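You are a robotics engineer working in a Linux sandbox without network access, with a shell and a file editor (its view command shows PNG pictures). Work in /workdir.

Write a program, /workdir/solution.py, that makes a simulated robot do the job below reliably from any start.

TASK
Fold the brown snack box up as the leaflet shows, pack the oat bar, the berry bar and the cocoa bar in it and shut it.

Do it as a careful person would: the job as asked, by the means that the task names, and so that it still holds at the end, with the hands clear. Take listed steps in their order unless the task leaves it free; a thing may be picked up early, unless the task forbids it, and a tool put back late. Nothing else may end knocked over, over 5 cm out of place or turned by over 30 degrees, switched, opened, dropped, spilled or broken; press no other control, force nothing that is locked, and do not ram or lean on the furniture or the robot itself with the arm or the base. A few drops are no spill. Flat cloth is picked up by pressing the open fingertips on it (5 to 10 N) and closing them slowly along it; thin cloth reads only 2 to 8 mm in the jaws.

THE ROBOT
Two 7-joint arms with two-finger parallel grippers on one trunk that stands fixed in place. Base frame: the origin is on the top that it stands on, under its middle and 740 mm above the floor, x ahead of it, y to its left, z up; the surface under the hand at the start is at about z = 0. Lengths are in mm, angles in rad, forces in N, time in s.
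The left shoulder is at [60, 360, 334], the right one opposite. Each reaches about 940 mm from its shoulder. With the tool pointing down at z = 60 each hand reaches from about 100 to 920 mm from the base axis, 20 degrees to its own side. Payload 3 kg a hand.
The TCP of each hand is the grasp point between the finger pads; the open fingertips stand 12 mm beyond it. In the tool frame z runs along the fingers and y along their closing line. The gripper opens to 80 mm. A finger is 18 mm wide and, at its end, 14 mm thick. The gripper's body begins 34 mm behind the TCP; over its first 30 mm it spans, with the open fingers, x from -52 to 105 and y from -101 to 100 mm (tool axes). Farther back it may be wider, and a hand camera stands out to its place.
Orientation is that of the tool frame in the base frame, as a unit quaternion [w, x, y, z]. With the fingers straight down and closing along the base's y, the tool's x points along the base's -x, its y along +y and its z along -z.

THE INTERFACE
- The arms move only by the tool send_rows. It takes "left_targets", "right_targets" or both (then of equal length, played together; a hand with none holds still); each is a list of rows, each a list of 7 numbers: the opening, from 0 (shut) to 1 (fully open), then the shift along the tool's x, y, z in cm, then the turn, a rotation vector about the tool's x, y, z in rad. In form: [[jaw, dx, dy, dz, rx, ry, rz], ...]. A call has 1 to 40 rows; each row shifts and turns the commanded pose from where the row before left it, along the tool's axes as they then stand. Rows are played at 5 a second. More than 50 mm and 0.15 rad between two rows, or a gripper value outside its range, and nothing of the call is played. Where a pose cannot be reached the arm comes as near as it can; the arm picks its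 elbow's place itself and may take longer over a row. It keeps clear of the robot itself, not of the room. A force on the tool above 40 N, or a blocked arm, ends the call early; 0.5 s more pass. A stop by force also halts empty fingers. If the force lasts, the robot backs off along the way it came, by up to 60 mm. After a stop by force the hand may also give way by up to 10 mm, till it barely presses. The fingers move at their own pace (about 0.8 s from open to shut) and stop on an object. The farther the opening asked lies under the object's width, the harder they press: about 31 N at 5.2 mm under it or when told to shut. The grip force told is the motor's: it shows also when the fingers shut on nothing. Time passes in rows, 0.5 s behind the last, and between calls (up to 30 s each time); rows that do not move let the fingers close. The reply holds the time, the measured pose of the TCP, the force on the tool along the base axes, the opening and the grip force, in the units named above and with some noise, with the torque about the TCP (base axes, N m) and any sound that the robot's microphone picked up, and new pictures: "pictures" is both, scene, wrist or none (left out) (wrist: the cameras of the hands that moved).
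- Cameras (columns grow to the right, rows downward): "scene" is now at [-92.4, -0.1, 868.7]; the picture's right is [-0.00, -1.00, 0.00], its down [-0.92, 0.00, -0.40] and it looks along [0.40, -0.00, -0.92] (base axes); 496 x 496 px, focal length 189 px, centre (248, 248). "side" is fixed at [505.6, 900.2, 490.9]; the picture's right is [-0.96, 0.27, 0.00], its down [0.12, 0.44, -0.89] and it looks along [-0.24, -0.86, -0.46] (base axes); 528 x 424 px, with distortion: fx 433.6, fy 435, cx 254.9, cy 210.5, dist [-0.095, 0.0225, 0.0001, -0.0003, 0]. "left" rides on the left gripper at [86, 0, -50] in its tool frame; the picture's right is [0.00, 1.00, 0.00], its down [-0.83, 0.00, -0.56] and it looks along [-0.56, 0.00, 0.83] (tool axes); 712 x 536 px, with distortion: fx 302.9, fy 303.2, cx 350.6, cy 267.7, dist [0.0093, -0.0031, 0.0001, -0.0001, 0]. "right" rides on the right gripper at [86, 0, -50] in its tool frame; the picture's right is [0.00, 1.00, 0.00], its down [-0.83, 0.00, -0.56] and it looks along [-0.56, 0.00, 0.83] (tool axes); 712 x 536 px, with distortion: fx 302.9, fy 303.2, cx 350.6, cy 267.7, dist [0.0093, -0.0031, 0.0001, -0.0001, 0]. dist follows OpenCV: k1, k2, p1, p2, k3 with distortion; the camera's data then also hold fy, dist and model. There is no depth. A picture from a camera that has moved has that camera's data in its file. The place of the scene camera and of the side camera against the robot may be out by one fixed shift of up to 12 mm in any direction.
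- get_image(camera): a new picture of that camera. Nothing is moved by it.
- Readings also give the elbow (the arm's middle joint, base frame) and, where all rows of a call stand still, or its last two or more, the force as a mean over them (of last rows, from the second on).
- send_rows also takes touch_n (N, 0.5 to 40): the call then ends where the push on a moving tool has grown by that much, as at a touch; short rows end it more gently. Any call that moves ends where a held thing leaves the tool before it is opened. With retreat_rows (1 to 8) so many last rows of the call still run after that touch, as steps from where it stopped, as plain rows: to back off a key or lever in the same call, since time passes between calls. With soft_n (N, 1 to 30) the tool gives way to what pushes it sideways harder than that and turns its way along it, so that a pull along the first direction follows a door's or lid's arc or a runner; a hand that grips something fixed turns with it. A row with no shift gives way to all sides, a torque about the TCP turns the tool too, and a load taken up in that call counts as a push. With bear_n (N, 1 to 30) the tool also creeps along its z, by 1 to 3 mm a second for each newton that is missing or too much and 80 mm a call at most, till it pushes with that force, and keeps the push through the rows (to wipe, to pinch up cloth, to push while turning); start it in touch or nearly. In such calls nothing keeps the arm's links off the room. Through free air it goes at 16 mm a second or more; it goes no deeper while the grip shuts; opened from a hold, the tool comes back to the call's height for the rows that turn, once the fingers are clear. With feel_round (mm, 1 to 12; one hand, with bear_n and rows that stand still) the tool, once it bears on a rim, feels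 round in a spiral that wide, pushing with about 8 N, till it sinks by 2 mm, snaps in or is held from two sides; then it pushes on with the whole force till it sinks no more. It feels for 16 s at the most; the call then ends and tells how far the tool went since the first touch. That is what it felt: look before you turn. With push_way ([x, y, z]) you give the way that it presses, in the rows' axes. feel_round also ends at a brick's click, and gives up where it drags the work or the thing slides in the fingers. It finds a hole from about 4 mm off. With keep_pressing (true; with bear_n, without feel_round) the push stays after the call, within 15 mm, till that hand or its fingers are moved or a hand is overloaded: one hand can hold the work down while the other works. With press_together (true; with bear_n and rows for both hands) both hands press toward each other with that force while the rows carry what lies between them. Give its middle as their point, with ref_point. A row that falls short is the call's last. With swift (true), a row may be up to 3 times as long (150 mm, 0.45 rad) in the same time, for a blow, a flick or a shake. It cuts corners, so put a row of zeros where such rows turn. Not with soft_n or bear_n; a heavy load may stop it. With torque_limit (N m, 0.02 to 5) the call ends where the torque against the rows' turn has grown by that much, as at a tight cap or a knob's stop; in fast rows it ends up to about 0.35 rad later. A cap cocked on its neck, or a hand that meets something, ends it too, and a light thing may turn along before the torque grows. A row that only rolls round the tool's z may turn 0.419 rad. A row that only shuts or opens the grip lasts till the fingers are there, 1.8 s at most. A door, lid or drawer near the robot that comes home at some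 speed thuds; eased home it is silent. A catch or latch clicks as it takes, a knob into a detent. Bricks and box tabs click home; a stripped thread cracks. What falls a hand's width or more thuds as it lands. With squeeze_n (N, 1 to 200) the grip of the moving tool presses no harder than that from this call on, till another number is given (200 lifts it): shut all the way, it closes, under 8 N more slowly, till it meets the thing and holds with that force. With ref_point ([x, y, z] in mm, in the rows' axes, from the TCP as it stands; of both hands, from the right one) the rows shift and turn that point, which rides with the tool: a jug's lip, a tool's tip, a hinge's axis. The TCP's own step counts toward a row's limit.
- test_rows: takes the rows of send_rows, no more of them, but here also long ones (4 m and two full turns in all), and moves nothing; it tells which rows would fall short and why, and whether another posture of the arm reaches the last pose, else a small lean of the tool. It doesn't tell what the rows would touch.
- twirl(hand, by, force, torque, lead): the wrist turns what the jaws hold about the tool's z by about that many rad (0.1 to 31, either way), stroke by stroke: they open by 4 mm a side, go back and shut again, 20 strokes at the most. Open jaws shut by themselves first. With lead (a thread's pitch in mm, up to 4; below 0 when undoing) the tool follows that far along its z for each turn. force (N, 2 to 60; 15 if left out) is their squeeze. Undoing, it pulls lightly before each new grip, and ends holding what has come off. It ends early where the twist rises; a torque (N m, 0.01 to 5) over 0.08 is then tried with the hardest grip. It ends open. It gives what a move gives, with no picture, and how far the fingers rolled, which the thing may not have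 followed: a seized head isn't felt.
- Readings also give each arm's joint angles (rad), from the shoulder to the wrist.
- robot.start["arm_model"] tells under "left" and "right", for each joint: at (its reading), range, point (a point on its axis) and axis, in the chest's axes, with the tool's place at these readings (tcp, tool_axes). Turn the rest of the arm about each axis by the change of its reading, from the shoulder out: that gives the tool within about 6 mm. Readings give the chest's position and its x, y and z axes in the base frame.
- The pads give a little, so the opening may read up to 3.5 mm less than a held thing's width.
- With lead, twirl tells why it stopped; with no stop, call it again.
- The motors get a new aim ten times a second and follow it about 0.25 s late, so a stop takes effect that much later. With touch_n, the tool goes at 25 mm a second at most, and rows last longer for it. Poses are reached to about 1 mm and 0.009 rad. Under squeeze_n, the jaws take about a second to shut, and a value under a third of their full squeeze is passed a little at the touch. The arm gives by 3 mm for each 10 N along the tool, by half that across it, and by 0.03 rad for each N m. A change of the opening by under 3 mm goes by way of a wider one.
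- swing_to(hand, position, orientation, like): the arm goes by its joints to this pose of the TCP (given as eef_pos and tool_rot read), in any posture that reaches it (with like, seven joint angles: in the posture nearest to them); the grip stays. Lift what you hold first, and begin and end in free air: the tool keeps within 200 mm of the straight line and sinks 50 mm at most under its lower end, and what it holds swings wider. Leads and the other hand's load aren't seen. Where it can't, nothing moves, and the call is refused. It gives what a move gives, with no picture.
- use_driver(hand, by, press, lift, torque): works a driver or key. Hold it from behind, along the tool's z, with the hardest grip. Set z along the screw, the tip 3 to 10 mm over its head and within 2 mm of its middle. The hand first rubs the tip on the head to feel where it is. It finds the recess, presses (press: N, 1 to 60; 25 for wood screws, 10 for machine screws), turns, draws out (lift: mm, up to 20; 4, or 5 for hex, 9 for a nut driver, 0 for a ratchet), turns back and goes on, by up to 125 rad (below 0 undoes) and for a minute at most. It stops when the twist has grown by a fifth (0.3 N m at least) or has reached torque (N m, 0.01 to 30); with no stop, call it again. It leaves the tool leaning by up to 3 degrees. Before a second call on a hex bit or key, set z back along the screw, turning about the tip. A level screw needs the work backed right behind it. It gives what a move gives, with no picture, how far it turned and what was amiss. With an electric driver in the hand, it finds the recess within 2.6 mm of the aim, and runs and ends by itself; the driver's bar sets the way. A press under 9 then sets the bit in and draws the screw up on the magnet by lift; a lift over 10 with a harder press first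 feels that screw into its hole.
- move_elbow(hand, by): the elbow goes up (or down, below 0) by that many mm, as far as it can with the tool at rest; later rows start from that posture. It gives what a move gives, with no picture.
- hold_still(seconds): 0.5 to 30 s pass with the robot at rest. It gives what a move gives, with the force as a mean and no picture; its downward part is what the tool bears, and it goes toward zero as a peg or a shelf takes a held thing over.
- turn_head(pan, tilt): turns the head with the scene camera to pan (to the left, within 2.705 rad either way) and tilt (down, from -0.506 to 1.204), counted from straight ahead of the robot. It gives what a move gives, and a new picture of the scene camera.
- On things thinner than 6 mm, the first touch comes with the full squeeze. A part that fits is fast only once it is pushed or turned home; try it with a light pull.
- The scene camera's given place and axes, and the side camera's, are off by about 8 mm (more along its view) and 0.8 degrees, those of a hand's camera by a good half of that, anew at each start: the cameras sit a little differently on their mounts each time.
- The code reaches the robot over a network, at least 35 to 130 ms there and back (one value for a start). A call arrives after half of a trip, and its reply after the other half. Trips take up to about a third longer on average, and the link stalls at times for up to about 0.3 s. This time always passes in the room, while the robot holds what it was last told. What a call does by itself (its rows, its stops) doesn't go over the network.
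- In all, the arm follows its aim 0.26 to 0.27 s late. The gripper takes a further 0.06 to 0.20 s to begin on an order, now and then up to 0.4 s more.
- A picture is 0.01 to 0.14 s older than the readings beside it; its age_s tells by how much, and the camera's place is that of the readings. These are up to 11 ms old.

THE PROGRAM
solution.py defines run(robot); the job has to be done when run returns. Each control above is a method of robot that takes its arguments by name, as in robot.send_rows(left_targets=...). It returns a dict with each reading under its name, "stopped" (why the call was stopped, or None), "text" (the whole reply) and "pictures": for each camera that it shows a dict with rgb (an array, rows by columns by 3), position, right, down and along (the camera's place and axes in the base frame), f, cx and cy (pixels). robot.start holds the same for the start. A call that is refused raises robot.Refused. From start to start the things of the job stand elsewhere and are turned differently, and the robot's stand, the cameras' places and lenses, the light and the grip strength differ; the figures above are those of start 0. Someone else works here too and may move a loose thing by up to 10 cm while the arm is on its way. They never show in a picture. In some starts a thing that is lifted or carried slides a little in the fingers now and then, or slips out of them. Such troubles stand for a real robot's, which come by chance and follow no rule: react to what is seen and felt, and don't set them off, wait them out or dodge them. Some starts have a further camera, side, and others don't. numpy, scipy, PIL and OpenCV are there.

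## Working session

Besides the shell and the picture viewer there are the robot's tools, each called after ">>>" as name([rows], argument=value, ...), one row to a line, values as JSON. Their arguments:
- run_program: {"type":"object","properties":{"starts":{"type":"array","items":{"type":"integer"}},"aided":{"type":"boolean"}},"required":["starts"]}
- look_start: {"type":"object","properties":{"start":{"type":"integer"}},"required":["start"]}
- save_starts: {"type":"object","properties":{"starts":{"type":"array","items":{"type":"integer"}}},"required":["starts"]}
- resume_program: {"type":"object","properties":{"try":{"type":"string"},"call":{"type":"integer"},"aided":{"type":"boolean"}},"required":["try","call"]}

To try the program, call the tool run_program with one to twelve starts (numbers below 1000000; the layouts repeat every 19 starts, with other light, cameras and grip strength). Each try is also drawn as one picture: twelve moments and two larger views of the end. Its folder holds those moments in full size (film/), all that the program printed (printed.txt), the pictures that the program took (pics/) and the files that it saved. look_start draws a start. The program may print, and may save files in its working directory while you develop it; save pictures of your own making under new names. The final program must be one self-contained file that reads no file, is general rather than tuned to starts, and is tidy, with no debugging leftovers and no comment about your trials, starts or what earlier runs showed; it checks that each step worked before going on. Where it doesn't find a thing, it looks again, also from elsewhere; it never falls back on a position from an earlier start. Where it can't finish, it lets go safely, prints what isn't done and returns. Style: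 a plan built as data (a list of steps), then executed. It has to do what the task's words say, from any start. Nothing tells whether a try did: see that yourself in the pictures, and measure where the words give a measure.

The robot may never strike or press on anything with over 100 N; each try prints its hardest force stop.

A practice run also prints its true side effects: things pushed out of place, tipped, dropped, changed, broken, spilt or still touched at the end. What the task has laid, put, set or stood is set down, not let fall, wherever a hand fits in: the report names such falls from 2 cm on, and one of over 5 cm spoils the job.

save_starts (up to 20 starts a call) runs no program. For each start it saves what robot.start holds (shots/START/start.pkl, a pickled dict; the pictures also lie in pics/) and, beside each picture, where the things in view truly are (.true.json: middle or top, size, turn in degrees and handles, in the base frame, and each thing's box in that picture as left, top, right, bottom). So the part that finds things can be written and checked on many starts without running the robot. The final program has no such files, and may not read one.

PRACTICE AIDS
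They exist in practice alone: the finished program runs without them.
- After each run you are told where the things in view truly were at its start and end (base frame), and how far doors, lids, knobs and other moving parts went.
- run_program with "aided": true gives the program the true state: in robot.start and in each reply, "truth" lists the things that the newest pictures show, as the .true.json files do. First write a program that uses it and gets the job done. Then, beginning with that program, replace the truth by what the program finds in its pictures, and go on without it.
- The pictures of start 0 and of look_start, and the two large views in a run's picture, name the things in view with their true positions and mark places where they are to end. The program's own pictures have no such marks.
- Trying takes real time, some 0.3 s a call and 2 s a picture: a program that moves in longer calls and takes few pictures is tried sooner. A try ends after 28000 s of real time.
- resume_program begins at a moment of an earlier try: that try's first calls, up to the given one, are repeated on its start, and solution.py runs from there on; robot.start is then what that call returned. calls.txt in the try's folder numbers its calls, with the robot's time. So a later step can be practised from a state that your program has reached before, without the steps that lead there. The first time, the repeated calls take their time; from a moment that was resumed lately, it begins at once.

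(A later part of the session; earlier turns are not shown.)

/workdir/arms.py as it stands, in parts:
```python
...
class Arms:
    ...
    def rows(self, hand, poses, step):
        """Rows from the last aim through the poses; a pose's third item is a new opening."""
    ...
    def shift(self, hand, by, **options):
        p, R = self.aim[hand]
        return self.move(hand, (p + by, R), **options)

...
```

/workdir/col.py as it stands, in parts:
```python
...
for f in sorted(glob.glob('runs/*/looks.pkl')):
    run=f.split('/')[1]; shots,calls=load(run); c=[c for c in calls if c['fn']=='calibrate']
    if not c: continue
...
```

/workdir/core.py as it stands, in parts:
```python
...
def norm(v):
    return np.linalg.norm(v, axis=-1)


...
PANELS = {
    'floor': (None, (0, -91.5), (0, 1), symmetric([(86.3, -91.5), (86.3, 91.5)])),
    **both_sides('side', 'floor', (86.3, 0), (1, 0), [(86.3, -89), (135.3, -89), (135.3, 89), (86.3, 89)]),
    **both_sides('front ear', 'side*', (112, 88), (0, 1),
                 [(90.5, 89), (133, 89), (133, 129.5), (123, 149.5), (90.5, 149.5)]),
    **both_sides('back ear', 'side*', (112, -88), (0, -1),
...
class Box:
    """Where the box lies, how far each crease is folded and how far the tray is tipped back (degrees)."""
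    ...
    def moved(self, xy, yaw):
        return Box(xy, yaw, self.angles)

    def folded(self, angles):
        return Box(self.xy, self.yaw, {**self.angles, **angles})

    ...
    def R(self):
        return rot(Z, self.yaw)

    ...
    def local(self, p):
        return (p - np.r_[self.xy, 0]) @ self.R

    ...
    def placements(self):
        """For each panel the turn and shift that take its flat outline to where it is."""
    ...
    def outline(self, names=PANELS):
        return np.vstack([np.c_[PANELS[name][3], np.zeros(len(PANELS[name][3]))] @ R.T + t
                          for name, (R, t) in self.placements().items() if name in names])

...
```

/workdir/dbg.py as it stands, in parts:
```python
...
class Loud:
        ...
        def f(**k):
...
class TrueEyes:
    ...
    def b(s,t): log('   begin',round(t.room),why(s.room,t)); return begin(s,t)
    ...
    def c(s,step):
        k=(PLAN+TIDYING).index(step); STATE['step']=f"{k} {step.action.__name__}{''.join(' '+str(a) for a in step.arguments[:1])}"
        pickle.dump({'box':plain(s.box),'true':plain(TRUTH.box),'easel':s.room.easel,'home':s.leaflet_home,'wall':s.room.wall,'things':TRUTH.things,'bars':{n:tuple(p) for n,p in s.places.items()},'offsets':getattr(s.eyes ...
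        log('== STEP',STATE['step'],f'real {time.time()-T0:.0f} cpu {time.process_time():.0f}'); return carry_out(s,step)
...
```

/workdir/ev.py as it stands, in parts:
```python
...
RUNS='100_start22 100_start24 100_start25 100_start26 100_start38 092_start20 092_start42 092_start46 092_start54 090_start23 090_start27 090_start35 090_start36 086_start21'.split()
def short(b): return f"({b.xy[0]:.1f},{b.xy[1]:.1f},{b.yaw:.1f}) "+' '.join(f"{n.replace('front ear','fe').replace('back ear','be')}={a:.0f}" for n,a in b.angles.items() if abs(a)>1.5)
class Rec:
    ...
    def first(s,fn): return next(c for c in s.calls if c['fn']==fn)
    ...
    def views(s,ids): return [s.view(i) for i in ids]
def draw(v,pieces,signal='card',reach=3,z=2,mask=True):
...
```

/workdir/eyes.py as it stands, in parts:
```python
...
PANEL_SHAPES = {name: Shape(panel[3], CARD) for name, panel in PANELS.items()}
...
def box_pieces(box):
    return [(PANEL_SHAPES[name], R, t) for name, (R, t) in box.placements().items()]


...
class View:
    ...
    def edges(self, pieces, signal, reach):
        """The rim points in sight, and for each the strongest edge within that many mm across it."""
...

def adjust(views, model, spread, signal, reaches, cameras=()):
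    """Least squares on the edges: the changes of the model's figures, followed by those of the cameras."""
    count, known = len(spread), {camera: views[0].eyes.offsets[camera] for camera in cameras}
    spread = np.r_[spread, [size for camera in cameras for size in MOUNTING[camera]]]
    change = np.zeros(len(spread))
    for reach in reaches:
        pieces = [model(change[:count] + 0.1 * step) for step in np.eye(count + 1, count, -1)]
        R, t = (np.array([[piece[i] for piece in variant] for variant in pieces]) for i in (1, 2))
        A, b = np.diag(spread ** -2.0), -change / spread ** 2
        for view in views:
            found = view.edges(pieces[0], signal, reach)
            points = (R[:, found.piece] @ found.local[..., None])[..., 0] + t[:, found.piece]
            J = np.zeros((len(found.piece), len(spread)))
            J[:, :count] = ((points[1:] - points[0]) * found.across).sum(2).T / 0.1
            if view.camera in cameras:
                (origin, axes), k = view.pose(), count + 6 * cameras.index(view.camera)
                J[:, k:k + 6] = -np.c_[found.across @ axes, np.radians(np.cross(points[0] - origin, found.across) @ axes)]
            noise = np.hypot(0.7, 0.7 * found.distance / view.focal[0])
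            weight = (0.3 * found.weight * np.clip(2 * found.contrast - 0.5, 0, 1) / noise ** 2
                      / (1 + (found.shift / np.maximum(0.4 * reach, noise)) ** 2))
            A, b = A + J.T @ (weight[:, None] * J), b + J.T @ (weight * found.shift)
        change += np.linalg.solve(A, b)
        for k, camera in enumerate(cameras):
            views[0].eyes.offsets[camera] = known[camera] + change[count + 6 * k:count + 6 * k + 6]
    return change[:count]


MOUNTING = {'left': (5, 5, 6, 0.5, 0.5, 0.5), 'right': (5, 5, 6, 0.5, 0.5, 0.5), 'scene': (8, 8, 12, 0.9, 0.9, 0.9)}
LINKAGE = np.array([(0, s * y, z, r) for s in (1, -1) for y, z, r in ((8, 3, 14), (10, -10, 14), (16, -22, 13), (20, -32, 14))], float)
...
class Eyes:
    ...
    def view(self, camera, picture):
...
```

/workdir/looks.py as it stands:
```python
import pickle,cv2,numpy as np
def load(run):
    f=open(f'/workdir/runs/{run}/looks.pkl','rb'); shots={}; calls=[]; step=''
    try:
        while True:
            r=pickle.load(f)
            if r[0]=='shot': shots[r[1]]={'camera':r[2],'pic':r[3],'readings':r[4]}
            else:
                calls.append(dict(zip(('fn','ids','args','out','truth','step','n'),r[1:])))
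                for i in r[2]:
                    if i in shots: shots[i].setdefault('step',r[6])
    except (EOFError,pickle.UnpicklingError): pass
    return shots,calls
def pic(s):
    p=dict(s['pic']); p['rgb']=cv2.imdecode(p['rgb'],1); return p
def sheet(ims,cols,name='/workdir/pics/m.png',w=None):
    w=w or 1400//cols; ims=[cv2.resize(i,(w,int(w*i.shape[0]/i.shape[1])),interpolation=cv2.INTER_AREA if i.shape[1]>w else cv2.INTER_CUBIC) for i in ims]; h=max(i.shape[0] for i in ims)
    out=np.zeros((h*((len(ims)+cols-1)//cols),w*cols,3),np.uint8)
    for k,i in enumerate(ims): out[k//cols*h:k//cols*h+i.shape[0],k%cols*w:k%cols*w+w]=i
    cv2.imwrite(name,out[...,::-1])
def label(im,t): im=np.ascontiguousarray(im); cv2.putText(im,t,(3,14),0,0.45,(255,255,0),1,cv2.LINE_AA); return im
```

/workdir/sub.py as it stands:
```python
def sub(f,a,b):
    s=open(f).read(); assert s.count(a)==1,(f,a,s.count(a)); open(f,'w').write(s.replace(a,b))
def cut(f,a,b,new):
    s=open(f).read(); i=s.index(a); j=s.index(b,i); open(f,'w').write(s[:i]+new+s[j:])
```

View /workdir/pics/m.png

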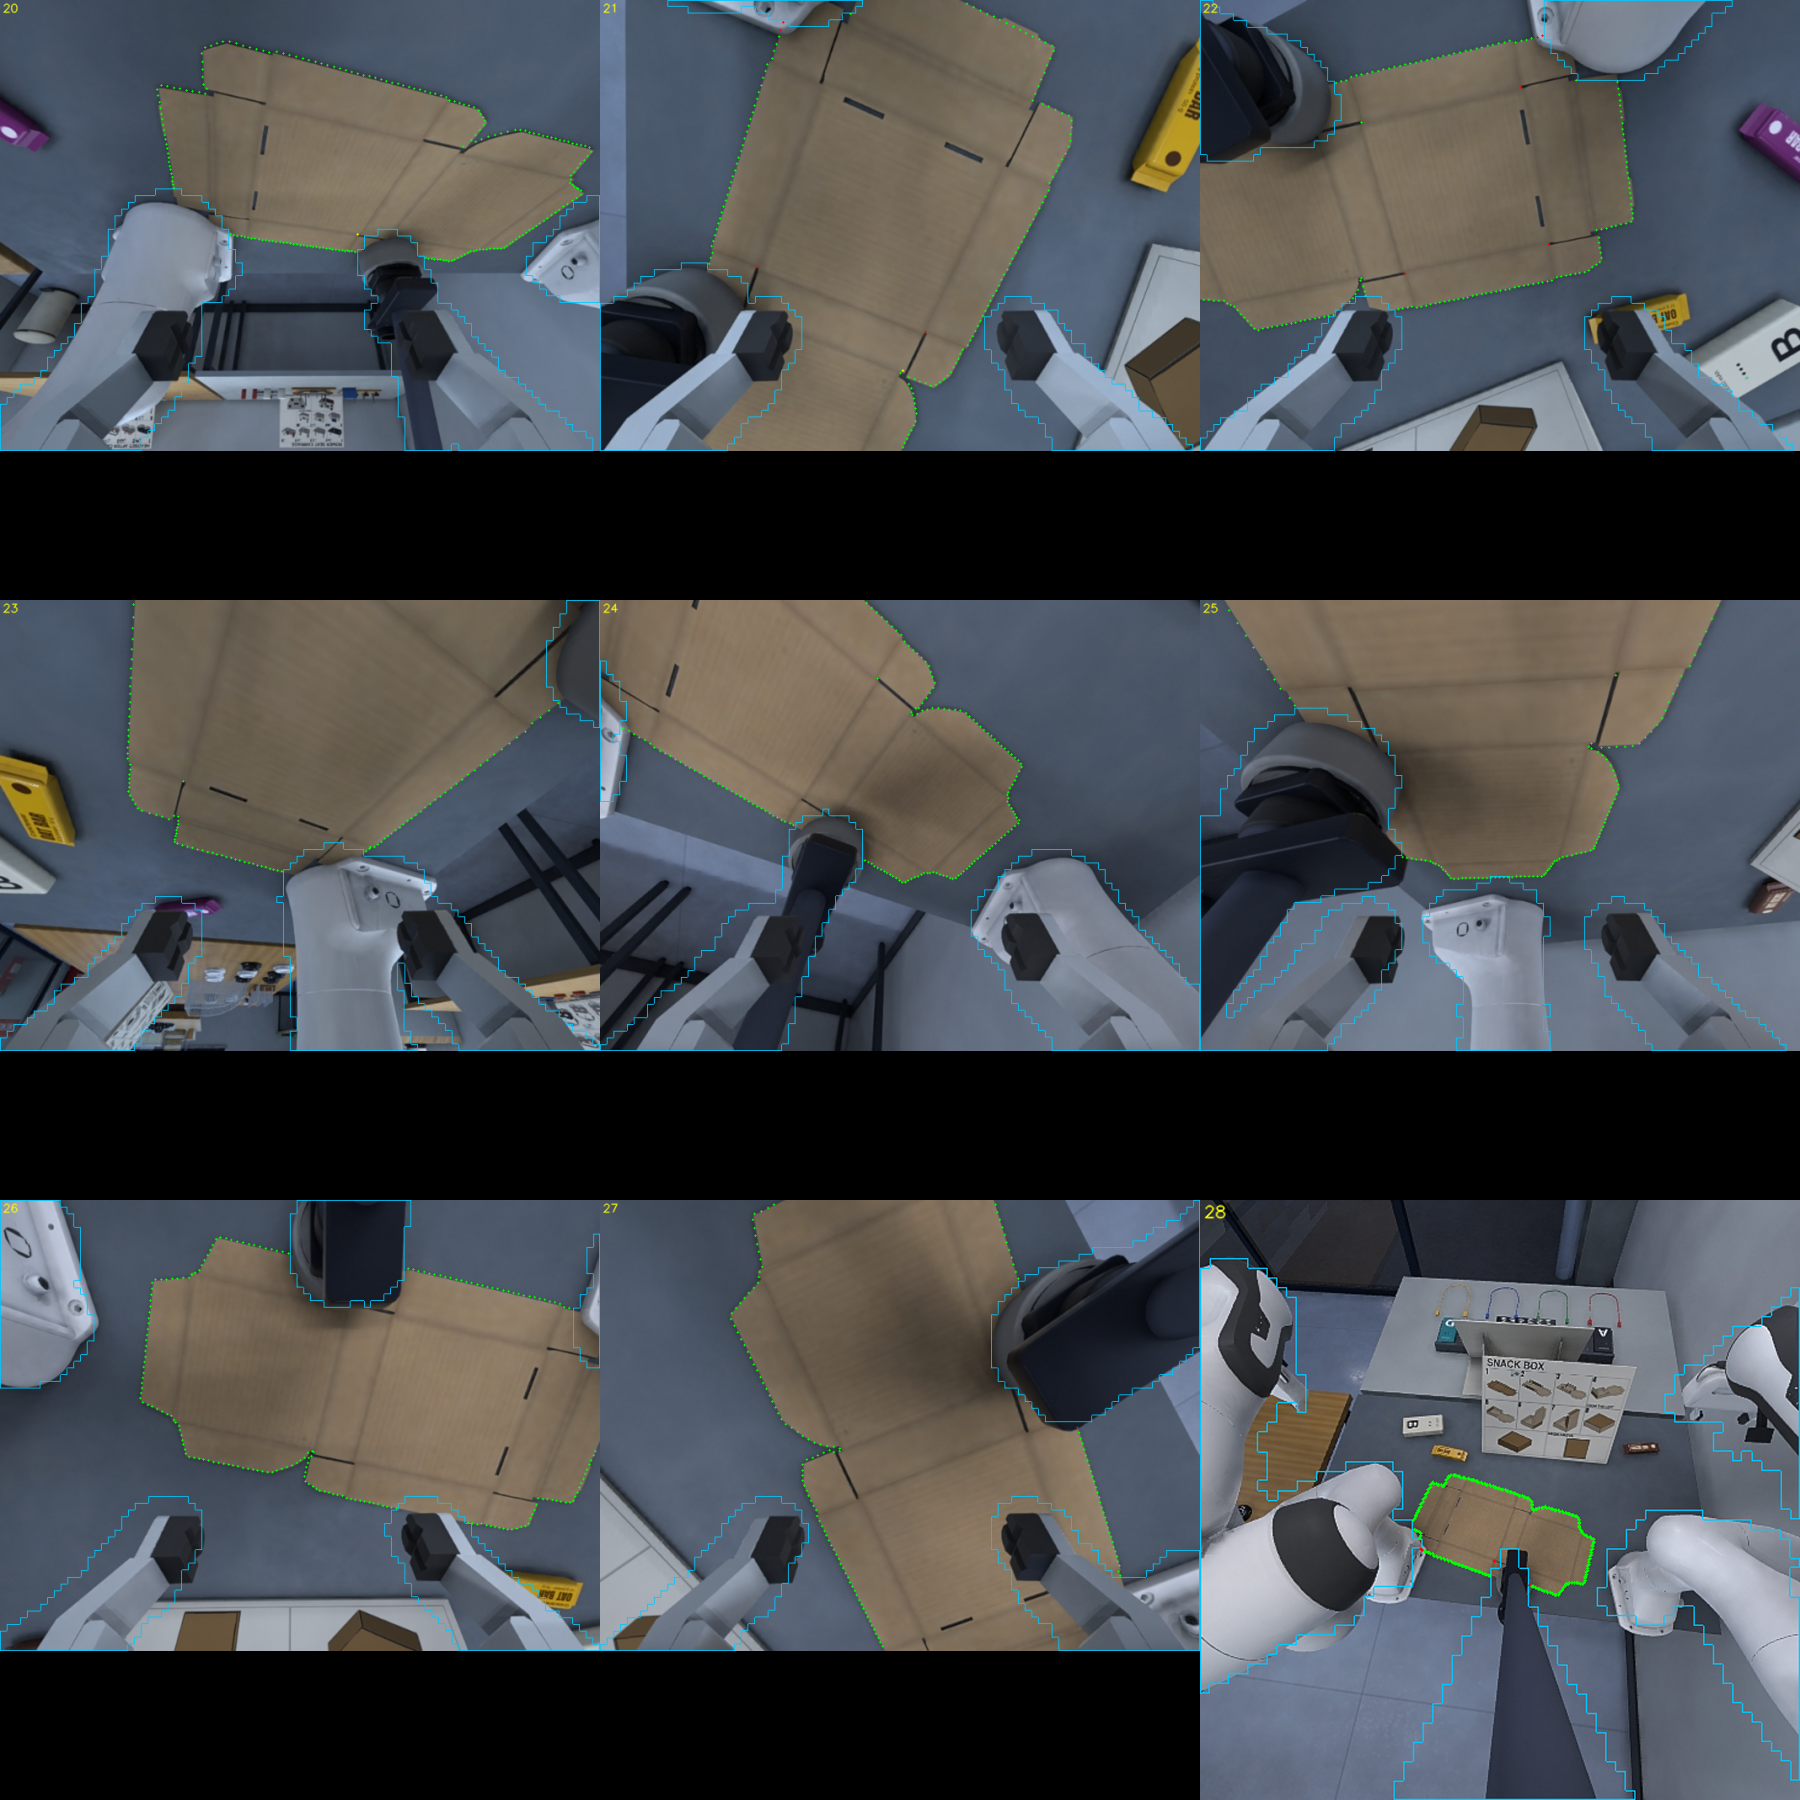

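```bash
cd /workdir && cat > res.py <<'E'
from ev import *
acc={}; names=list(PANELS); OFF={}
for run in RUNS:
    r=Rec(run); c=r.first('calibrate'); V=r.views(c['ids']); b=Box(**c['truth']['box'])
    d=adjust(V,lambda d:box_pieces(b.moved(b.xy+d[:2],b.yaw+d[2])),(20,20,5),'card',(16,12,8,5,3,2,2,2,2),('left','right','scene'))
    b2=b.moved(b.xy+d[:2],b.yaw+d[2]); line=[]; OFF[run]=r.eyes.offsets
    for v in V:
        e=v.edges(box_pieces(b2),'card',4); ok=e.contrast>.7; line.append(f'{v.camera[0]}{ok.sum()}:{e.shift[ok].mean() if ok.any() else 0:.1f}/{e.shift[ok].std() if ok.any() else 0:.1f}')
        if v.camera!='scene':
            for k,l,s,dist,ac in zip(e.piece[ok],e.local[ok],e.shift[ok],e.distance[ok],e.across[ok]):
                if dist<380 and abs(ac[2])<.6: acc.setdefault((names[k],round(l[0],1),round(l[1],1)),[]).append(s/norm(ac[:2]))
    print(run[-2:],d,*line)
pickle.dump(OFF,open('off.pkl','wb'))
for n in names:
    L=[(u,v) for u,v,_ in PANEL_SHAPES[n].rim.round(1) if len(acc.get((n,u,v),[]))>5]
    print(n,' '.join(f'({u:.0f},{v:.0f}){np.median(acc[n,u,v]):.1f}' for u,v in L[::2]))
E
python3 res.py
```

```text
22 [ 0.5  -0.02  0.31] l217:-0.1/0.7 l138:0.2/0.7 l164:-0.1/0.9 l107:-0.0/0.5 r158:-0.3/0.5 r114:0.1/0.5 r193:-0.1/0.6 r134:0.0/0.4 s224:-0.0/0.7 l93:-0.4/1.0 r51:-1.4/0.6
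24 [-0.98 -0.38 -0.06] l193:-0.0/0.5 l150:0.1/0.4 l163:-0.0/0.5 l135:0.0/0.6 r182:-0.0/0.4 s126:-0.0/0.5 l0:0.0/0.0 r105:-0.2/0.6
25 [-0.45  0.3   0.07] l207:0.1/0.6 l161:-0.1/0.3 l172:-0.0/0.6 l139:0.2/0.6 r192:0.0/0.4 s134:-0.1/0.7 l7:-1.2/0.3 r118:-0.1/0.4
26 [ 0.01  0.45 -0.32] l182:0.0/0.6 l124:-0.0/0.3 l157:-0.0/0.6 l118:0.1/0.6 r149:-0.0/0.3 s127:-0.1/0.5 l0:0.0/0.0 r78:-0.1/0.2
38 [-0.46 -0.05 -0.05] l210:0.0/0.7 l157:0.0/0.4 l178:-0.1/0.6 l145:0.1/0.6 r157:0.0/0.4 s154:-0.0/0.7 l52:-1.0/0.9 r132:-0.3/0.6
20 [-0.44 -0.68  0.32] l138:-0.0/0.4 l138:-0.3/0.6 r196:-0.0/0.4 r106:0.0/0.4 r149:-0.1/0.5 r119:0.1/0.4 s186:-0.1/0.6 l54:-0.3/0.4 r0:0.0/0.0
42 [ 0.21 -0.38 -0.39] l214:0.0/0.7 l175:-0.0/0.6 l195:-0.1/0.6 l137:0.2/0.7 r127:-0.1/0.6 s191:0.0/0.7 l82:-0.9/0.8 r83:-0.4/0.6
46 [ 0.71 -0.17  0.41] l212:-0.2/0.7 l132:0.0/0.5 l194:-0.2/0.7 l129:0.2/0.7 r145:-0.2/0.6 r121:-0.0/0.5 r197:-0.1/0.5 r178:0.0/0.4 s204:-0.1/0.8 l89:-0.7/0.4 r99:-1.0/0.6
54 [-1.24 -0.42 -0.55] l164:-0.1/0.5 l149:-0.0/0.6 l129:-0.1/0.7 r190:-0.1/0.5 r101:0.1/0.5 r134:-0.0/0.5 r108:0.1/0.5 s161:0.1/0.6 l59:-0.4/0.5 r0:0.0/0.0
23 [-1.24 -0.01 -0.25] l215:-0.1/0.7 l178:0.2/0.7 l198:-0.1/0.7 l138:0.1/0.7 r130:-0.1/0.4 s202:-0.1/1.1 l80:-0.7/0.9 r86:-0.3/0.5
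27 [0.56 0.88 0.38] l216:-0.1/0.9 l146:0.1/0.6 l201:-0.2/0.6 l143:-0.0/0.7 r160:-0.2/0.6 r124:-0.1/0.5 r200:-0.1/0.6 r184:0.0/0.5 s218:-0.2/1.1 l89:-0.9/0.4 r100:-1.0/0.5
35 [-0.86  1.83 -0.48] l160:-0.1/0.5 l142:-0.1/0.7 l121:-0.3/0.7 r207:-0.1/0.7 r101:-0.1/0.4 r144:0.1/0.6 r121:0.0/0.8 s174:-0.0/0.7 l54:-0.5/0.7 r0:0.0/0.0
36 [ 0.08 -1.06  0.17] l192:-0.1/0.7 l133:0.2/0.6 l160:0.0/0.7 l119:0.1/0.6 r197:0.2/0.7 r206:-0.2/0.8 s166:-0.1/1.7 l0:0.0/0.0 r109:-0.7/0.7
21 [-0.63 -0.6  -0.09] l204:0.0/0.8 l170:0.1/0.5 l182:-0.0/0.6 l137:0.0/0.7 r143:-0.1/0.6 s170:-0.0/0.6 l61:-0.9/0.8 r122:-0.3/0.5
floor 
side+ (89,-89)1.3 (135,-80)0.0 (135,-68)0.0 (135,-56)0.0 (135,-44)0.0 (135,-33)0.0 (135,-21)0.0 (135,-9)0.0 (135,3)0.0 (135,15)0.0 (135,27)0.0 (135,39)0.0 (135,50)0.0 (135,62)0.0 (135,74)0.0 (135,86)-0.4
side- (-135,86)-0.5 (-135,74)-0.4 (-135,62)-0.4 (-135,50)-0.4 (-135,39)-0.4 (-135,27)-0.4 (-135,15)-0.4 (-135,3)-0.5 (-135,-9)-0.4 (-135,-21)-0.4 (-135,-33)-0.5 (-135,-44)-0.5 (-135,-56)-0.5 (-135,-68)-0.5 (-135,-80)-0.5
front ear+ (133,92)0.0 (133,104)0.0 (133,115)0.0 (133,127)0.0 (129,137)0.0 (124,147)0.0 (113,150)0.0 (100,150)0.0 (90,146)0.4
front ear- (-94,150)0.0 (-107,150)0.0 (-120,150)0.0 (-127,142)0.0 (-132,132)0.0 (-133,121)0.0 (-133,109)0.0 (-133,98)0.0
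back ear+ (92,-140)0.8 (101,-144)0.0 (114,-144)-0.2 (124,-141)0.0 (129,-131)0.0 (133,-121)0.0 (133,-109)0.4 (133,-98)0.0
back ear- (-133,-92)-0.4 (-133,-103)-0.2 (-133,-115)0.0 (-132,-126)-0.4 (-127,-136)-0.5 (-120,-144)-0.4 (-107,-144)-0.4 (-95,-144)-0.4
front 
top (86,142)-0.8
inner (84,148)0.0 (84,160)0.0 (83,172)0.0 (82,184)0.0 (79,192)-0.4 (67,192)0.0 (55,192)2.3 (42,192)2.5 (30,192)0.8 (18,192)0.0 (6,192)-0.4 (-6,192)-0.4 (-18,192)-0.4 (-30,192)0.5 (-42,192)2.3 (-55,192)2.2 (-67,192)0.0 (-79,192)-0.4 (-82,184)0.0 (-83,172)0.0 (-84,160)0.0 (-84,148)0.4
back (-86,-139)0.8
lid (84,-309)0.4 (-84,-142)0.0
flap (68,-350)-0.4 (71,-338)0.0 (74,-327)0.4 (77,-315)1.2 (-9,-353)-0.2 (3,-353)0.0 (15,-353)0.0 (27,-353)0.0 (40,-353)0.0 (52,-353)0.0 (64,-353)0.0
wing+ (87,-305)0.7 (98,-301)0.6 (109,-296)0.4 (120,-292)0.4 (123,-282)0.0 (123,-270)-0.4 (123,-257)-0.4 (123,-245)-0.4 (123,-233)-0.4 (123,-221)-0.4 (123,-208)-0.4 (123,-196)-0.4 (121,-184)-0.8 (114,-173)0.4 (108,-162)-0.4 (99,-153)0.0 (88,-146)-0.2
wing- (-88,-146)0.0 (-99,-153)0.0 (-108,-162)-0.6 (-114,-173)-0.2 (-121,-184)-0.9 (-123,-196)-0.4 (-123,-208)-0.4 (-123,-221)-0.4 (-123,-233)-0.4
```

```bash
cd /workdir && python3 - <<'E'
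from sub import *
sub('eyes.py',"def adjust(views, model, spread, signal, reaches, cameras=()):","def adjust(views, model, spread, signal, reaches, trust=None, cameras=()):")
sub('eyes.py',"""            A, b = A + J.T""","""            weight *= 1 if trust is None else trust[found.piece]
            A, b = A + J.T""")
sub('eyes.py',"""MOUNTING = {""",'''def agreement(views, pieces, signal, reach=2):
    """For each piece, how much of its rim is in sight and how much of that lies on an edge."""
    found = [view.edges(pieces, signal, reach) for view in views]
    return [sum(np.bincount(e.piece, e.weight * e.contrast ** power, len(pieces)) for e in found) for power in (0, 1)]


def family(names):
    """Which panels are these or hang on them."""
    found = set(names)
    for name, panel in PANELS.items():
        if panel[0] in found:
            found.add(name)
    return np.array([name in found for name in PANELS])


def settle(views, box, reaches, trust=None, loose=(), bend=True):
    """Fits the box's place, and the creases that are folded, to the edges nearby."""
    names = [name for name, (R, _) in box.placements().items() if bend and name != 'floor' and (R[2, 2] < 0.999 or name in loose)]

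    def changed(by):
        return box.moved(box.xy + by[:2], box.yaw + by[2]).folded({name: box.angles[name] + d for name, d in zip(names, by[3:])})

    spread = [12, 12, 4] + [5 if name in loose else 3 if abs(box.angles[name]) > 5 else 1 for name in names]
    return changed(adjust(views, lambda by: box_pieces(changed(by)), spread, 'card', reaches, trust))


def best_fold(views, boxes):
    def score(box):
        length, matched = agreement(views, box_pieces(box), 'card', 3.5)
        return (matched - 0.55 * length).sum() - 0.02 * sum(abs(box.angles[name] - boxes[0].angles[name]) for name in PANELS)

    return max(boxes, key=score)


def swept(views, box, name):
    angles = np.arange(-55 if 'ear' in name else -5, 125, 2 if name in ('back', 'lid') else 4 if name == 'front' else 6)
    return best_fold(views, [box] + [box.folded({name: angle}) for angle in angles])


MOUNTING = {''')
open('eyes.py','a').write('''
    def fit_box(self, views, box, panels=(), expected=None):
        """The box close to where it is thought to be, with those creases measured anew; None if it is not there."""
        close = [view for view in views if view.camera != 'scene'] or views
        if not views:
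            return None
        trust = family(['back' if box.angles['floor'] else 'floor'])
        if panels:
            before, box = box, box.folded(expected or {})
            box = settle(views, box, (14, 9, 5), trust & ~family(panels), bend=False)
            box = best_fold(close, [box.folded({name: box.angles[name] + part * (before.angles[name] - box.angles[name]) for name in panels})
                                    for part in np.linspace(0, 1, 9 if expected else 1)])
            for name in panels * (2 if len(panels) > 1 else 1):
                box = swept(close, box, name)
        else:
            box = settle(views, box, (14, 9), trust, bend=False)
        box = settle(views, box, (7, 4, 2.5), trust, panels)
        length, matched = agreement(close, box_pieces(box), 'card')
        astray = [name for name, seen, good in zip(PANELS, length * trust, matched) if seen > 3 and good < 0.6 * seen and name != 'floor']
        if expected and astray:
            for name in astray:
                box = swept(close, box, name)
            box = settle(views, box, (5, 3, 2), trust, astray)
            length, matched = agreement(close, box_pieces(box), 'card')
        self.debug = (length @ trust, matched @ trust, length @ family(panels), matched @ family(panels), astray)
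        if length @ trust < 12 or matched @ trust < 0.7 * length @ trust:
            return None
        return box
''')
E
cat > ev2.py <<'E'
from ev import *
OFF=pickle.load(open('off.pkl','rb')); rng=np.random.default_rng(0)
def err(b,t,names):
    return np.array([norm(b.outline([n])-t.outline([n])).max() for n in names])
def test(run,only=None,show=False):
    r=Rec(run); r.eyes.offsets=OFF[run]; ims=[]; rows=[]
    for c in r.calls:
        if c['fn']!='fit_box' or not c['ids'] or (only and c['ids'][0] not in only): continue
        V=r.views(c['ids']); b=Box(**c['args'][0]); T=Box(**c['truth']['box']); panels=tuple(p for p in (c['args'][1] if len(c['args'])>1 else ()) if p!='floor'); exp=c['args'][2] if len(c['args'])>2 else None
        b=b.moved(b.xy+rng.normal(0,1.5,2),b.yaw+rng.normal(0,.5)); t=time.time(); f=r.eyes.fit_box(V,b,panels,exp); t=time.time()-t; D=r.eyes.debug
        tag=f"{run[-2:]} {c['step'][:16]:16s} {c['ids'][0]:3d} {''.join(v.camera[0] for v in V):2s}"
        if f is None: print(tag,'NONE',np.round(D[:4]),D[4],'was off',(T.xy-b.xy).round(),round(T.yaw-b.yaw))
        else:
            d=T.local(np.r_[f.xy,0])[:2]; dy=f.yaw-T.yaw; da={n:round(f.angles[n]-T.angles[n]) for n in PANELS if abs(f.angles[n]-T.angles[n])>(3.5 if n in panels else 9)}
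            rows.append((len(V),V[0].camera[0],*d,dy,D[1]/D[0],t))
            if only or norm(d)>2.5 or abs(dy)>1 or da or D[1]/D[0]<.8: print(tag,d.round(1),round(dy,1),da,np.round(D[:4]),D[4],f'{t:.1f}s')
        if show: ims+=[draw(v,box_pieces(f or T),z=1,mask=False) for v in V if v.camera!='scene']
    if not only:
        for cam in 'lr':
            A=np.array([x[2:] for x in rows if x[1]==cam]); print('  ',run,cam,len(A),'mean',A.mean(0),'std',A.std(0)[:3])
    return ims
if __name__=='__main__':
    for run in sys.argv[1:]: test(run)
E
export OMP_NUM_THREADS=1 OPENBLAS_NUM_THREADS=1; (python3 ev2.py 100_start22 100_start24 > /tmp/a.txt 2>&1 &  python3 ev2.py 100_start26 100_start38 > /tmp/b.txt 2>&1; wait); cat /tmp/a.txt /tmp/b.txt | sed 's/  */ /g'
```

```text
22 6 fold_side side 35 r [ 1.9 -10. ] 0.2 {} [80. 78. 0. 0.] [] 0.1s
22 7 fold_side side 42 l [-0.2 -4.3] 0.2 {} [83. 81. 0. 0.] [] 0.1s
22 7 fold_side side 43 l [-0.8 -2.6] 0.1 {} [91. 89. 0. 0.] [] 0.1s
22 8 fold_ear front 50 ls [0. 0.9] 0.3 {'front ear-': 7} [204. 203. 9. 9.] [] 0.7s
22 9 fold_ear front 54 rs [0.9 1.6] 0.3 {'front ear+': 7} [138. 137. 9. 8.] [] 0.6s
22 10 fold_ear back 57 l [-0.9 -2.8] 0.3 {'back ear-': 41} [91. 79. 0. 0.] ['back ear-'] 0.1s
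22 12 raise_front 67 l [ 2.6 -1.5] 0.1 {} [68. 64. 0. 0.] ['side+'] 0.1s
22 12 raise_front 70 ls [ 1. -0.2] 0.3 {'top': -6} [219. 217. 61. 61.] [] 2.5s
22 13 roll_over 76 lr [ 1.3 -0. ] 0.3 {'top': -12, 'inner': 12} [173. 172. 66. 66.] [] 2.7s
22 13 roll_over 88 ls [ 1.2 -1.8] 0.2 {'top': -9, 'inner': 19} [171. 171. 42. 42.] [] 2.7s
22 15 fold_on_lid f 98 lr [-1.3 2.7] 0.3 {} [101. 101. 0. 0.] [] 0.2s
22 16 fold_on_lid w 105 lr [-2.6 1.4] 0.5 {} [78. 77. 0. 0.] [] 0.1s
22 17 fold_on_lid w 112 lr [ 4.3 -0.7] -0.6 {} [58. 56. 0. 0.] [] 0.1s
22 21 shut 156 rs [1.3 1. ] 0.3 {'flap': -27} [210. 210. 93. 93.] [] 3.6s
 100_start22 l 43 mean [ 0.37 -0.28 0.18 0.98 0.6 ] std [1.13 1.24 0.21]
 100_start22 r 13 mean [ 1.36 -0.97 0.21 0.98 0.57] std [0.57 2.74 0.09]
24 6 fold_side side 29 l [-3. -0.7] -0.0 {} [44. 44. 0. 0.] [] 0.1s
24 7 fold_side side 39 l [-1.2 -2.8] -0.1 {} [91. 88. 0. 0.] [] 0.1s
24 7 fold_side side 40 l [ 0. -3.1] 0.0 {} [87. 86. 0. 0.] [] 0.1s
24 8 fold_ear front 47 ls [-0.4 -0.5] -0.1 {'front ear-': 4} [145. 144. 8. 7.] [] 0.7s
24 8 fold_ear front 53 ls [-0.7 -0.5] -0.1 {'front ear-': 11} [152. 151. 10. 10.] [] 0.8s
24 9 fold_ear front 57 rs [-0.6 0.5] 0.1 {'front ear+': 7} [136. 135. 9. 8.] [] 0.7s
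24 10 fold_ear back 60 l [-3. -1.9] 0.3 {'back ear-': 44} [91. 80. 0. 0.] ['back ear-'] 0.1s
24 12 raise_front 73 ls [-1.1 -0.3] -0.0 {'top': -4, 'inner': 8} [199. 197. 43. 43.] [] 2.5s
24 13 roll_over 75 lr [-0.4 1.3] 0.0 {'top': -14, 'inner': 13} [166. 164. 64. 64.] [] 2.8s
24 13 roll_over 87 ls [-0.1 -0.9] -0.2 {'top': -8, 'inner': 19} [173. 173. 42. 42.] [] 2.7s
24 15 fold_on_lid f 95 r NONE [63. 44. 0. 0.] ['side+', 'front', 'top'] was off [-2. 1.] 0
24 15 fold_on_lid f 97 lr [-1.7 3.5] 0.5 {} [105. 104. 0. 0.] [] 0.2s
24 16 fold_on_lid w 104 lr [-3.6 1.3] 0.3 {} [74. 74. 0. 0.] [] 0.1s
24 17 fold_on_lid w 111 lr [3.2 0. ] -0.3 {} [52. 51. 0. 0.] [] 0.1s
24 21 shut 139 lr [-0.7 -0.2] -0.4 {'flap': 22} [245. 235. 124. 115.] [] 7.7s
24 21 shut 149 rs [0.4 1.3] -0.0 {'flap': -26} [211. 206. 94. 92.] [] 4.4s
 100_start24 l 48 mean [-0.47 -0.32 -0.04 0.97 0.55] std [1.07 1.13 0.22]
 100_start24 r 11 mean [-0.21 0.38 0.08 0.98 0.68] std [0.29 0.84 0.07]
26 6 fold_side side 25 l [ 0.4 -2.7] -0.4 {} [43. 43. 0. 0.] [] 0.1s
26 7 fold_side side 36 l [-1.8 -1.8] -0.2 {} [86. 83. 0. 0.] ['back ear+'] 0.1s
26 8 fold_ear front 43 ls [-0.5 0.2] -0.1 {'front ear-': 6} [203. 202. 9. 9.] [] 0.7s
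26 9 fold_ear front 47 rs [0.2 1.1] -0.0 {'front ear+': 8} [141. 139. 9. 9.] [] 0.6s
26 10 fold_ear back 50 l [-3. -0.6] 0.4 {'back ear-': 38} [87. 78. 0. 0.] ['back ear-'] 0.1s
26 12 raise_front 60 l [ 2.4 -1.4] -0.1 {} [63. 63. 0. 0.] [] 0.1s
26 12 raise_front 63 ls [-0.6 0.3] -0.1 {'front': 4, 'top': -12, 'inner': 7} [196. 195. 44. 44.] [] 2.3s
26 13 roll_over 65 lr [-0.4 0.4] -0.2 {'top': -11, 'inner': 12} [174. 173. 72. 72.] [] 2.7s
26 13 roll_over 77 ls [ 0.3 -0.3] -0.2 {'top': -7, 'inner': 18} [173. 172. 42. 42.] [] 2.3s
26 15 fold_on_lid f 84 r [ 1.5 -2.2] -0.3 {} [82. 82. 0. 0.] [] 0.1s
26 15 fold_on_lid f 85 r [ 1.6 -2.8] -0.1 {} [88. 71. 0. 0.] ['side+', 'top'] 0.1s
26 17 fold_on_lid w 106 lr [ 3.6 -0.5] -0.2 {'wing+': 11} [54. 54. 0. 0.] [] 0.2s
26 21 shut 144 rs [ 1.7 -30.6] 0.3 {'front': -39, 'top': -83, 'back': 45, 'lid': -49, 'flap': 59} [214. 183. 79. 63.] ['front', 'top', 'wing+'] 5.5s
26 21 shut 146 r NONE [100. 29. 0. 0.] ['side+', 'side-', 'back ear+', 'front', 'top', 'inner', 'back', 'lid', 'wing+', 'wing-'] was off [ -2. -21.] 13
26 21 shut 167 rs [ 0.7 -4.8] -0.1 {'back': 7, 'lid': -6, 'flap': 89} [177. 163. 111. 96.] ['flap'] 4.1s
 100_start26 l 52 mean [ 0.22 -0.13 -0.12 0.97 0.51] std [1.06 0.9 0.23]
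 100_start26 r 15 mean [ 0.78 -2.84 -0.1 0.95 1.65] std [0.49 7.55 0.22]
38 7 fold_side side 31 l [-1.2 -2.3] -0.0 {} [89. 86. 0. 0.] [] 0.1s
38 7 fold_side side 32 l [-1.1 -2.3] -0.0 {} [90. 86. 0. 0.] [] 0.1s
38 8 fold_ear front 39 ls [-0.3 -0.3] -0.1 {'front ear-': 9} [204. 203. 9. 9.] [] 0.8s
38 9 fold_ear front 43 rs [-0.7 0.5] 0.2 {'front ear+': 5} [138. 137. 9. 9.] [] 0.7s
38 10 fold_ear back 46 r [0.4 2.3] -0.2 {'back ear-': 43} [107. 77. 0. 0.] ['back ear-', 'flap'] 0.1s
38 12 raise_front 59 ls [-0.7 -0.2] -0.1 {'top': -7} [219. 218. 61. 61.] [] 2.4s
38 12 raise_front 63 ls [-1.1 -0.2] -0.0 {'front': -5, 'top': 7} [201. 200. 44. 43.] [] 2.3s
38 13 roll_over 65 lr [-0.2 1. ] 0.3 {'top': -16, 'inner': 17} [180. 172. 63. 63.] ['wing+'] 2.7s
38 13 roll_over 77 ls [-0.3 -1.4] -0.1 {'top': -8, 'inner': 19} [169. 168. 42. 42.] [] 2.2s
38 15 fold_on_lid f 87 lr [-2.3 3. ] 0.3 {} [106. 104. 0. 0.] [] 0.2s
38 16 fold_on_lid w 94 lr [-2.8 2.9] 0.3 {} [77. 77. 0. 0.] [] 0.1s
38 17 fold_on_lid w 101 lr [ 2.4 -0.8] 0.1 {} [56. 56. 0. 0.] [] 0.1s
38 19 pack berry 112 l [-0.7 -0.7] 0.1 {} [88. 70. 0. 0.] ['side+', 'front'] 0.1s
38 21 shut 138 rs [1.2 1.4] 0.1 {'back': -51, 'lid': 45, 'flap': 11, 'wing+': -33, 'wing-': -11} [232. 195. 103. 70.] ['wing+', 'wing-'] 4.3s
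38 21 shut 150 rs [1. 2.1] 0.0 {'back': -4, 'lid': 5} [207. 201. 83. 80.] [] 3.5s
38 21 shut 157 rs [0.8 2. ] -0.2 {'back': -4, 'lid': 5} [206. 199. 81. 78.] [] 3.5s
38 21 shut 164 rs [1. 2.5] -0.2 {'back': -4, 'lid': 5} [206. 198. 81. 77.] [] 3.5s
38 21 shut 171 rs [1.1 2.5] -0.2 {'back': -4, 'lid': 5} [206. 198. 81. 77.] [] 3.5s
 100_start38 l 51 mean [-0.31 -0.14 -0.04 0.96 0.52] std [0.88 1.11 0.22]
 100_start38 r 16 mean [0.5 1.11 0.04 0.93 1.4 ] std [0.71 0.86 0.16]
```

```bash
cd /workdir && for r in 22 38; do grep -h "STEP 6\|STEP 7\|STEP 15\|STEP 16\|STEP 17\|bear_n=17" runs/100_start$r/log.txt | awk '/STEP/{printf "\n%s %s %s:", $5,$6,$7; n=0; next} n<1{print; n++}' | cut -c1-130 | sed 's/  */ /g' | grep .; done; python3 - <<'E'
from ev2 import *
r=Rec('100_start22'); r.eyes.offsets=OFF[r.run]; ims=[]
for c in r.calls:
    if c['fn']=='fit_box' and c['ids'][0] in (35,42,54,88,98,105):
        T=Box(**c['truth']['box']); print(c['ids'],short(T),[[t['name'][15:] for t in r.shots[i]['readings']['truth'] if 'box' in t['name']][:3] for i in c['ids']])
        v=r.view(c['ids'][-1] if c['ids'][0]>90 else c['ids'][0]); ims.append(draw(v,box_pieces(T),z=1,mask=False,reach=2))
sheet(ims,3,w=660)
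E
```

```text
6 fold_side side+: 106 171.8 send_ r [140.2 -0.2 13.7] F [17.4 -2.5 3.5] w 0.1 bear_n=17
7 fold_side side-: 147 248.0 send_ l [-141.8 65.3 13.3] F [-17.3 3.8 11.5] w 0.1 bear_n=17
15 fold_on_lid flap: 439 737.9 send_ r [ 30.5 -358.5 13.3] F [ 0. -16.8 11.7] w 0.0 bear_n=17
16 fold_on_lid wing+: 480 798.2 send_ r [ 128.4 -271.4 13.5] F [15.4 -5.2 -1.2] w 0.0 bear_n=17
17 fold_on_lid wing-: 526 880.3 send_ r [-128.9 -209.3 13.4] F [-15.5 -0.4 4.8] w 0.0 bear_n=17
6 fold_side side+: 90 165.8 send_ r [138.6 -3.2 13.5] F [15.2 -3.9 -0.5] w 0.0 bear_n=17
7 fold_side side-: 132 244.4 send_ l [-141.6 65.3 13.5] F [-16.7 4.5 6. ] w 0.0 bear_n=17
15 fold_on_lid flap: 411 723.3 send_ r [ 29.4 -359.1 13.3] F [ 1.4 -17.6 8.5] w 0.2 bear_n=17
16 fold_on_lid wing+: 453 786.2 send_ r [ 127.9 -273. 13.6] F [16.2 -3.8 0.4] w 0.2 bear_n=17
17 fold_on_lid wing-: 494 864.4 send_ r [-125.7 -208.8 13.2] F [-17.2 0.4 5.9] w 0.2 bear_n=17
[35] (163.0,128.1,-12.8)  [['', ' inside', ' right side']]
[42] (210.1,-31.4,-15.5) side+=83 [['', ' inside', ' left side']]
[54, 55] (211.0,-33.3,-89.4) side+=77 side-=75 fe+=86 fe-=84 [['', ' inside', ' left front ear'], ['', ' inside', ' left front ear']]
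[88, 89] (284.4,-61.4,0.3) side+=89 side-=89 fe+=90 fe-=90 be+=86 be-=82 front=89 top=89 inner=90 [['', ' inside', ' wall top'], ['', ' inside', ' wall top']]
[98, 99] (280.0,237.3,0.0) floor=30 side+=89 side-=90 fe+=90 fe-=90 be+=85 be-=84 front=89 top=88 inner=92 back=30 [['', ' inside', ' lid'], ['', ' inside', ' lid']]
[105, 106] (228.0,187.5,0.0) floor=29 side+=90 side-=90 fe+=90 fe-=90 be+=85 be-=84 front=89 top=88 inner=92 back=29 flap=59 [['', ' inside', ' right lid wing'], ['', ' inside', ' right lid wing']]
```

View /workdir/pics/m.png

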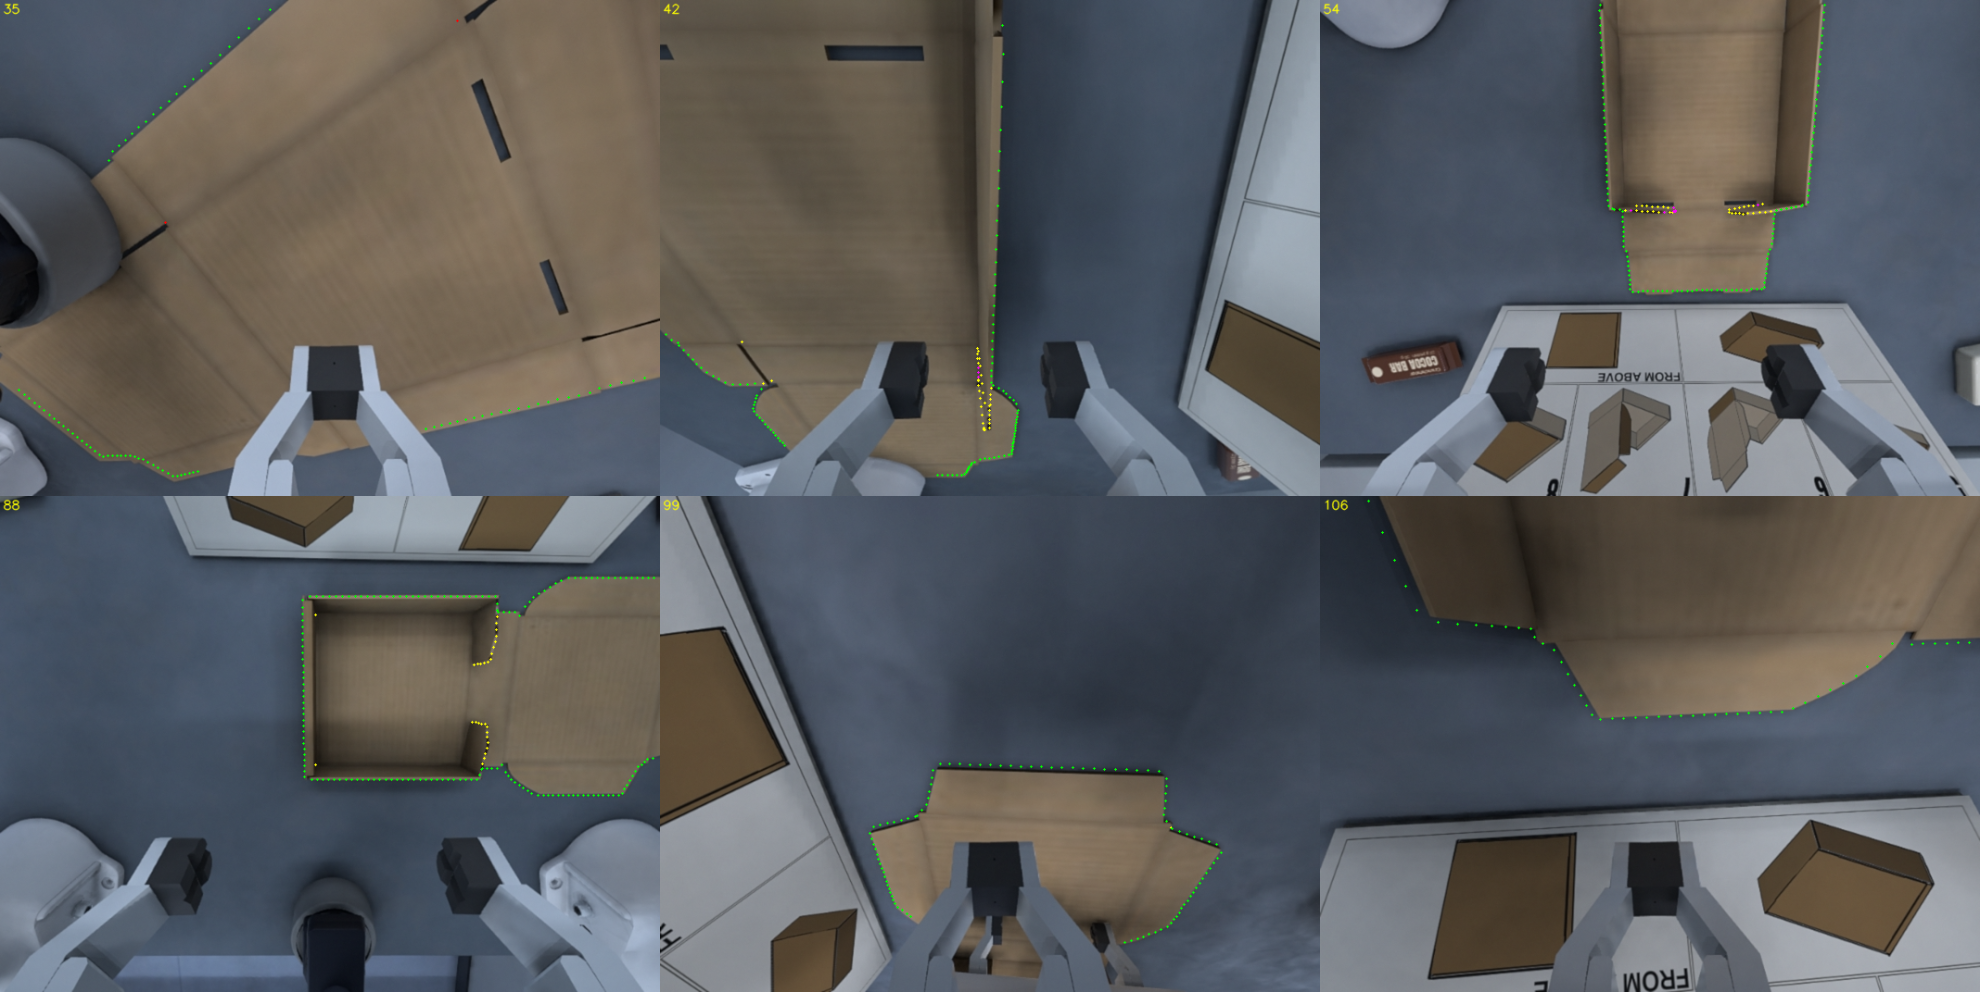

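```bash
cd /workdir && grep -A14 "STEP 6 " runs/100_start22/log.txt | cut -c1-150; python3 - <<'E'
from ev import *
r=Rec('100_start22')
for i in (27,33,35,36):
    s=r.shots[i]; print(i,s['pic']['age_s'],s['readings']['clock'],s['readings'].get('taken'),[(t['centre'],t['yaw']) for t in s['readings']['truth'] if t['name']=='brown snack box'])
for t in r.shots[88]['readings']['truth']:
    if 'pivot' in t: print({k:v for k,v in t.items() if k in('name','pivot','now','centre','size')})
E
```

```text
  79  111.1 == STEP 6 fold_side side+ real 99 cpu 11
  79  111.1    begin 39 r at [-11.8  -7.3  18.4] to (210.6,-35.2,-14.6) 
  80  122.0      send_ r [ 276.4 -455.4  369.8] F [ 0.2 -0.9  0.8] w 0.1
  81  125.3      swing r [-12.2  -7.2  83.2] F [ 0.1 -0.2 -1.2] w 0.1
  82  125.3    fit_box [35]  (163.0,128.1,-12.8)  0.0s
  83  126.4      send_ r [-11.4  -7.2  24.4] F [ 0.2  0.7 -0.1] w 0.1
  84  129.0      send_ r [-11.1  -7.3  16.7] F [-0.1 -3.6  8.7] w 0.1 bear_n=10
  85  137.6      send_ r [  64.6 -144.7   16.6] F [-2.1  2.9 11.9] w 0.1 bear_n=10
  86  139.3      send_ r [  76.1 -165.3   16.7] F [0.6 3.5 7.4] w 0.1 bear_n=10
  87  140.3      send_ r [  76.8 -168.3   87.5] F [ 0.3 -0.   0. ] w 0.1
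  87  140.3    begin 39 r[0]
  88  142.2      send_ r [ -5.2 -19.6  87.4] F [-0.2  0.6  0.3] w 80.4
  89  143.9      swing r [ 50.1 -29.5 249.2] F [0.2 0.1 0.1] w 80.4
  91  143.9    fit_box [36, 37]  (212.7,-31.5,-15.0)  0.0s
  91  143.9    begin 37 r[0,1]
27 0.034 77.6  [([163.0, 128.0, 2.0], 167.0)]
33 0.029 111.1  [([163.0, 128.0, 2.0], 167.0)]
35 0.035 125.3  [([163.0, 128.0, 2.0], 167.0)]
36 0.027 143.9  [([213.0, -32.0, 2.0], 165.0)]
{'name': 'brown snack box wall top', 'centre': [284.0, 27.0, 49.0], 'pivot': [284.0, 31.0, 49.0], 'now': 88.9}
{'name': 'brown snack box right front ear', 'centre': [226.0, 27.0, 25.0], 'pivot': [197.0, 26.0, 26.0], 'now': 89.6}
{'name': 'brown snack box inner wall', 'centre': [284.0, 23.0, 26.0], 'pivot': [284.0, 24.0, 49.0], 'now': 90.2}
{'name': 'brown snack box front wall', 'centre': [284.0, 30.0, 25.0], 'pivot': [284.0, 30.0, 2.0], 'now': 89.4}
{'name': 'brown snack box right side', 'centre': [197.0, -62.0, 25.0], 'pivot': [198.0, -62.0, 2.0], 'now': 89.2}
{'name': 'brown snack box left front ear', 'centre': [341.0, 27.0, 25.0], 'pivot': [370.0, 27.0, 26.0], 'now': 89.6}
{'name': 'brown snack box left side', 'centre': [371.0, -61.0, 25.0], 'pivot': [371.0, -61.0, 2.0], 'now': 89.2}
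{'name': 'brown snack box right back ear', 'centre': [224.0, -154.0, 25.0], 'pivot': [198.0, -150.0, 26.0], 'now': 81.9}
{'name': 'brown snack box left back ear', 'centre': [345.0, -151.0, 25.0], 'pivot': [371.0, -149.0, 26.0], 'now': 85.9}
{'name': 'brown snack box back wall', 'centre': [285.0, -177.0, 2.0], 'pivot': [285.0, -153.0, 2.0], 'now': -0.0}
```

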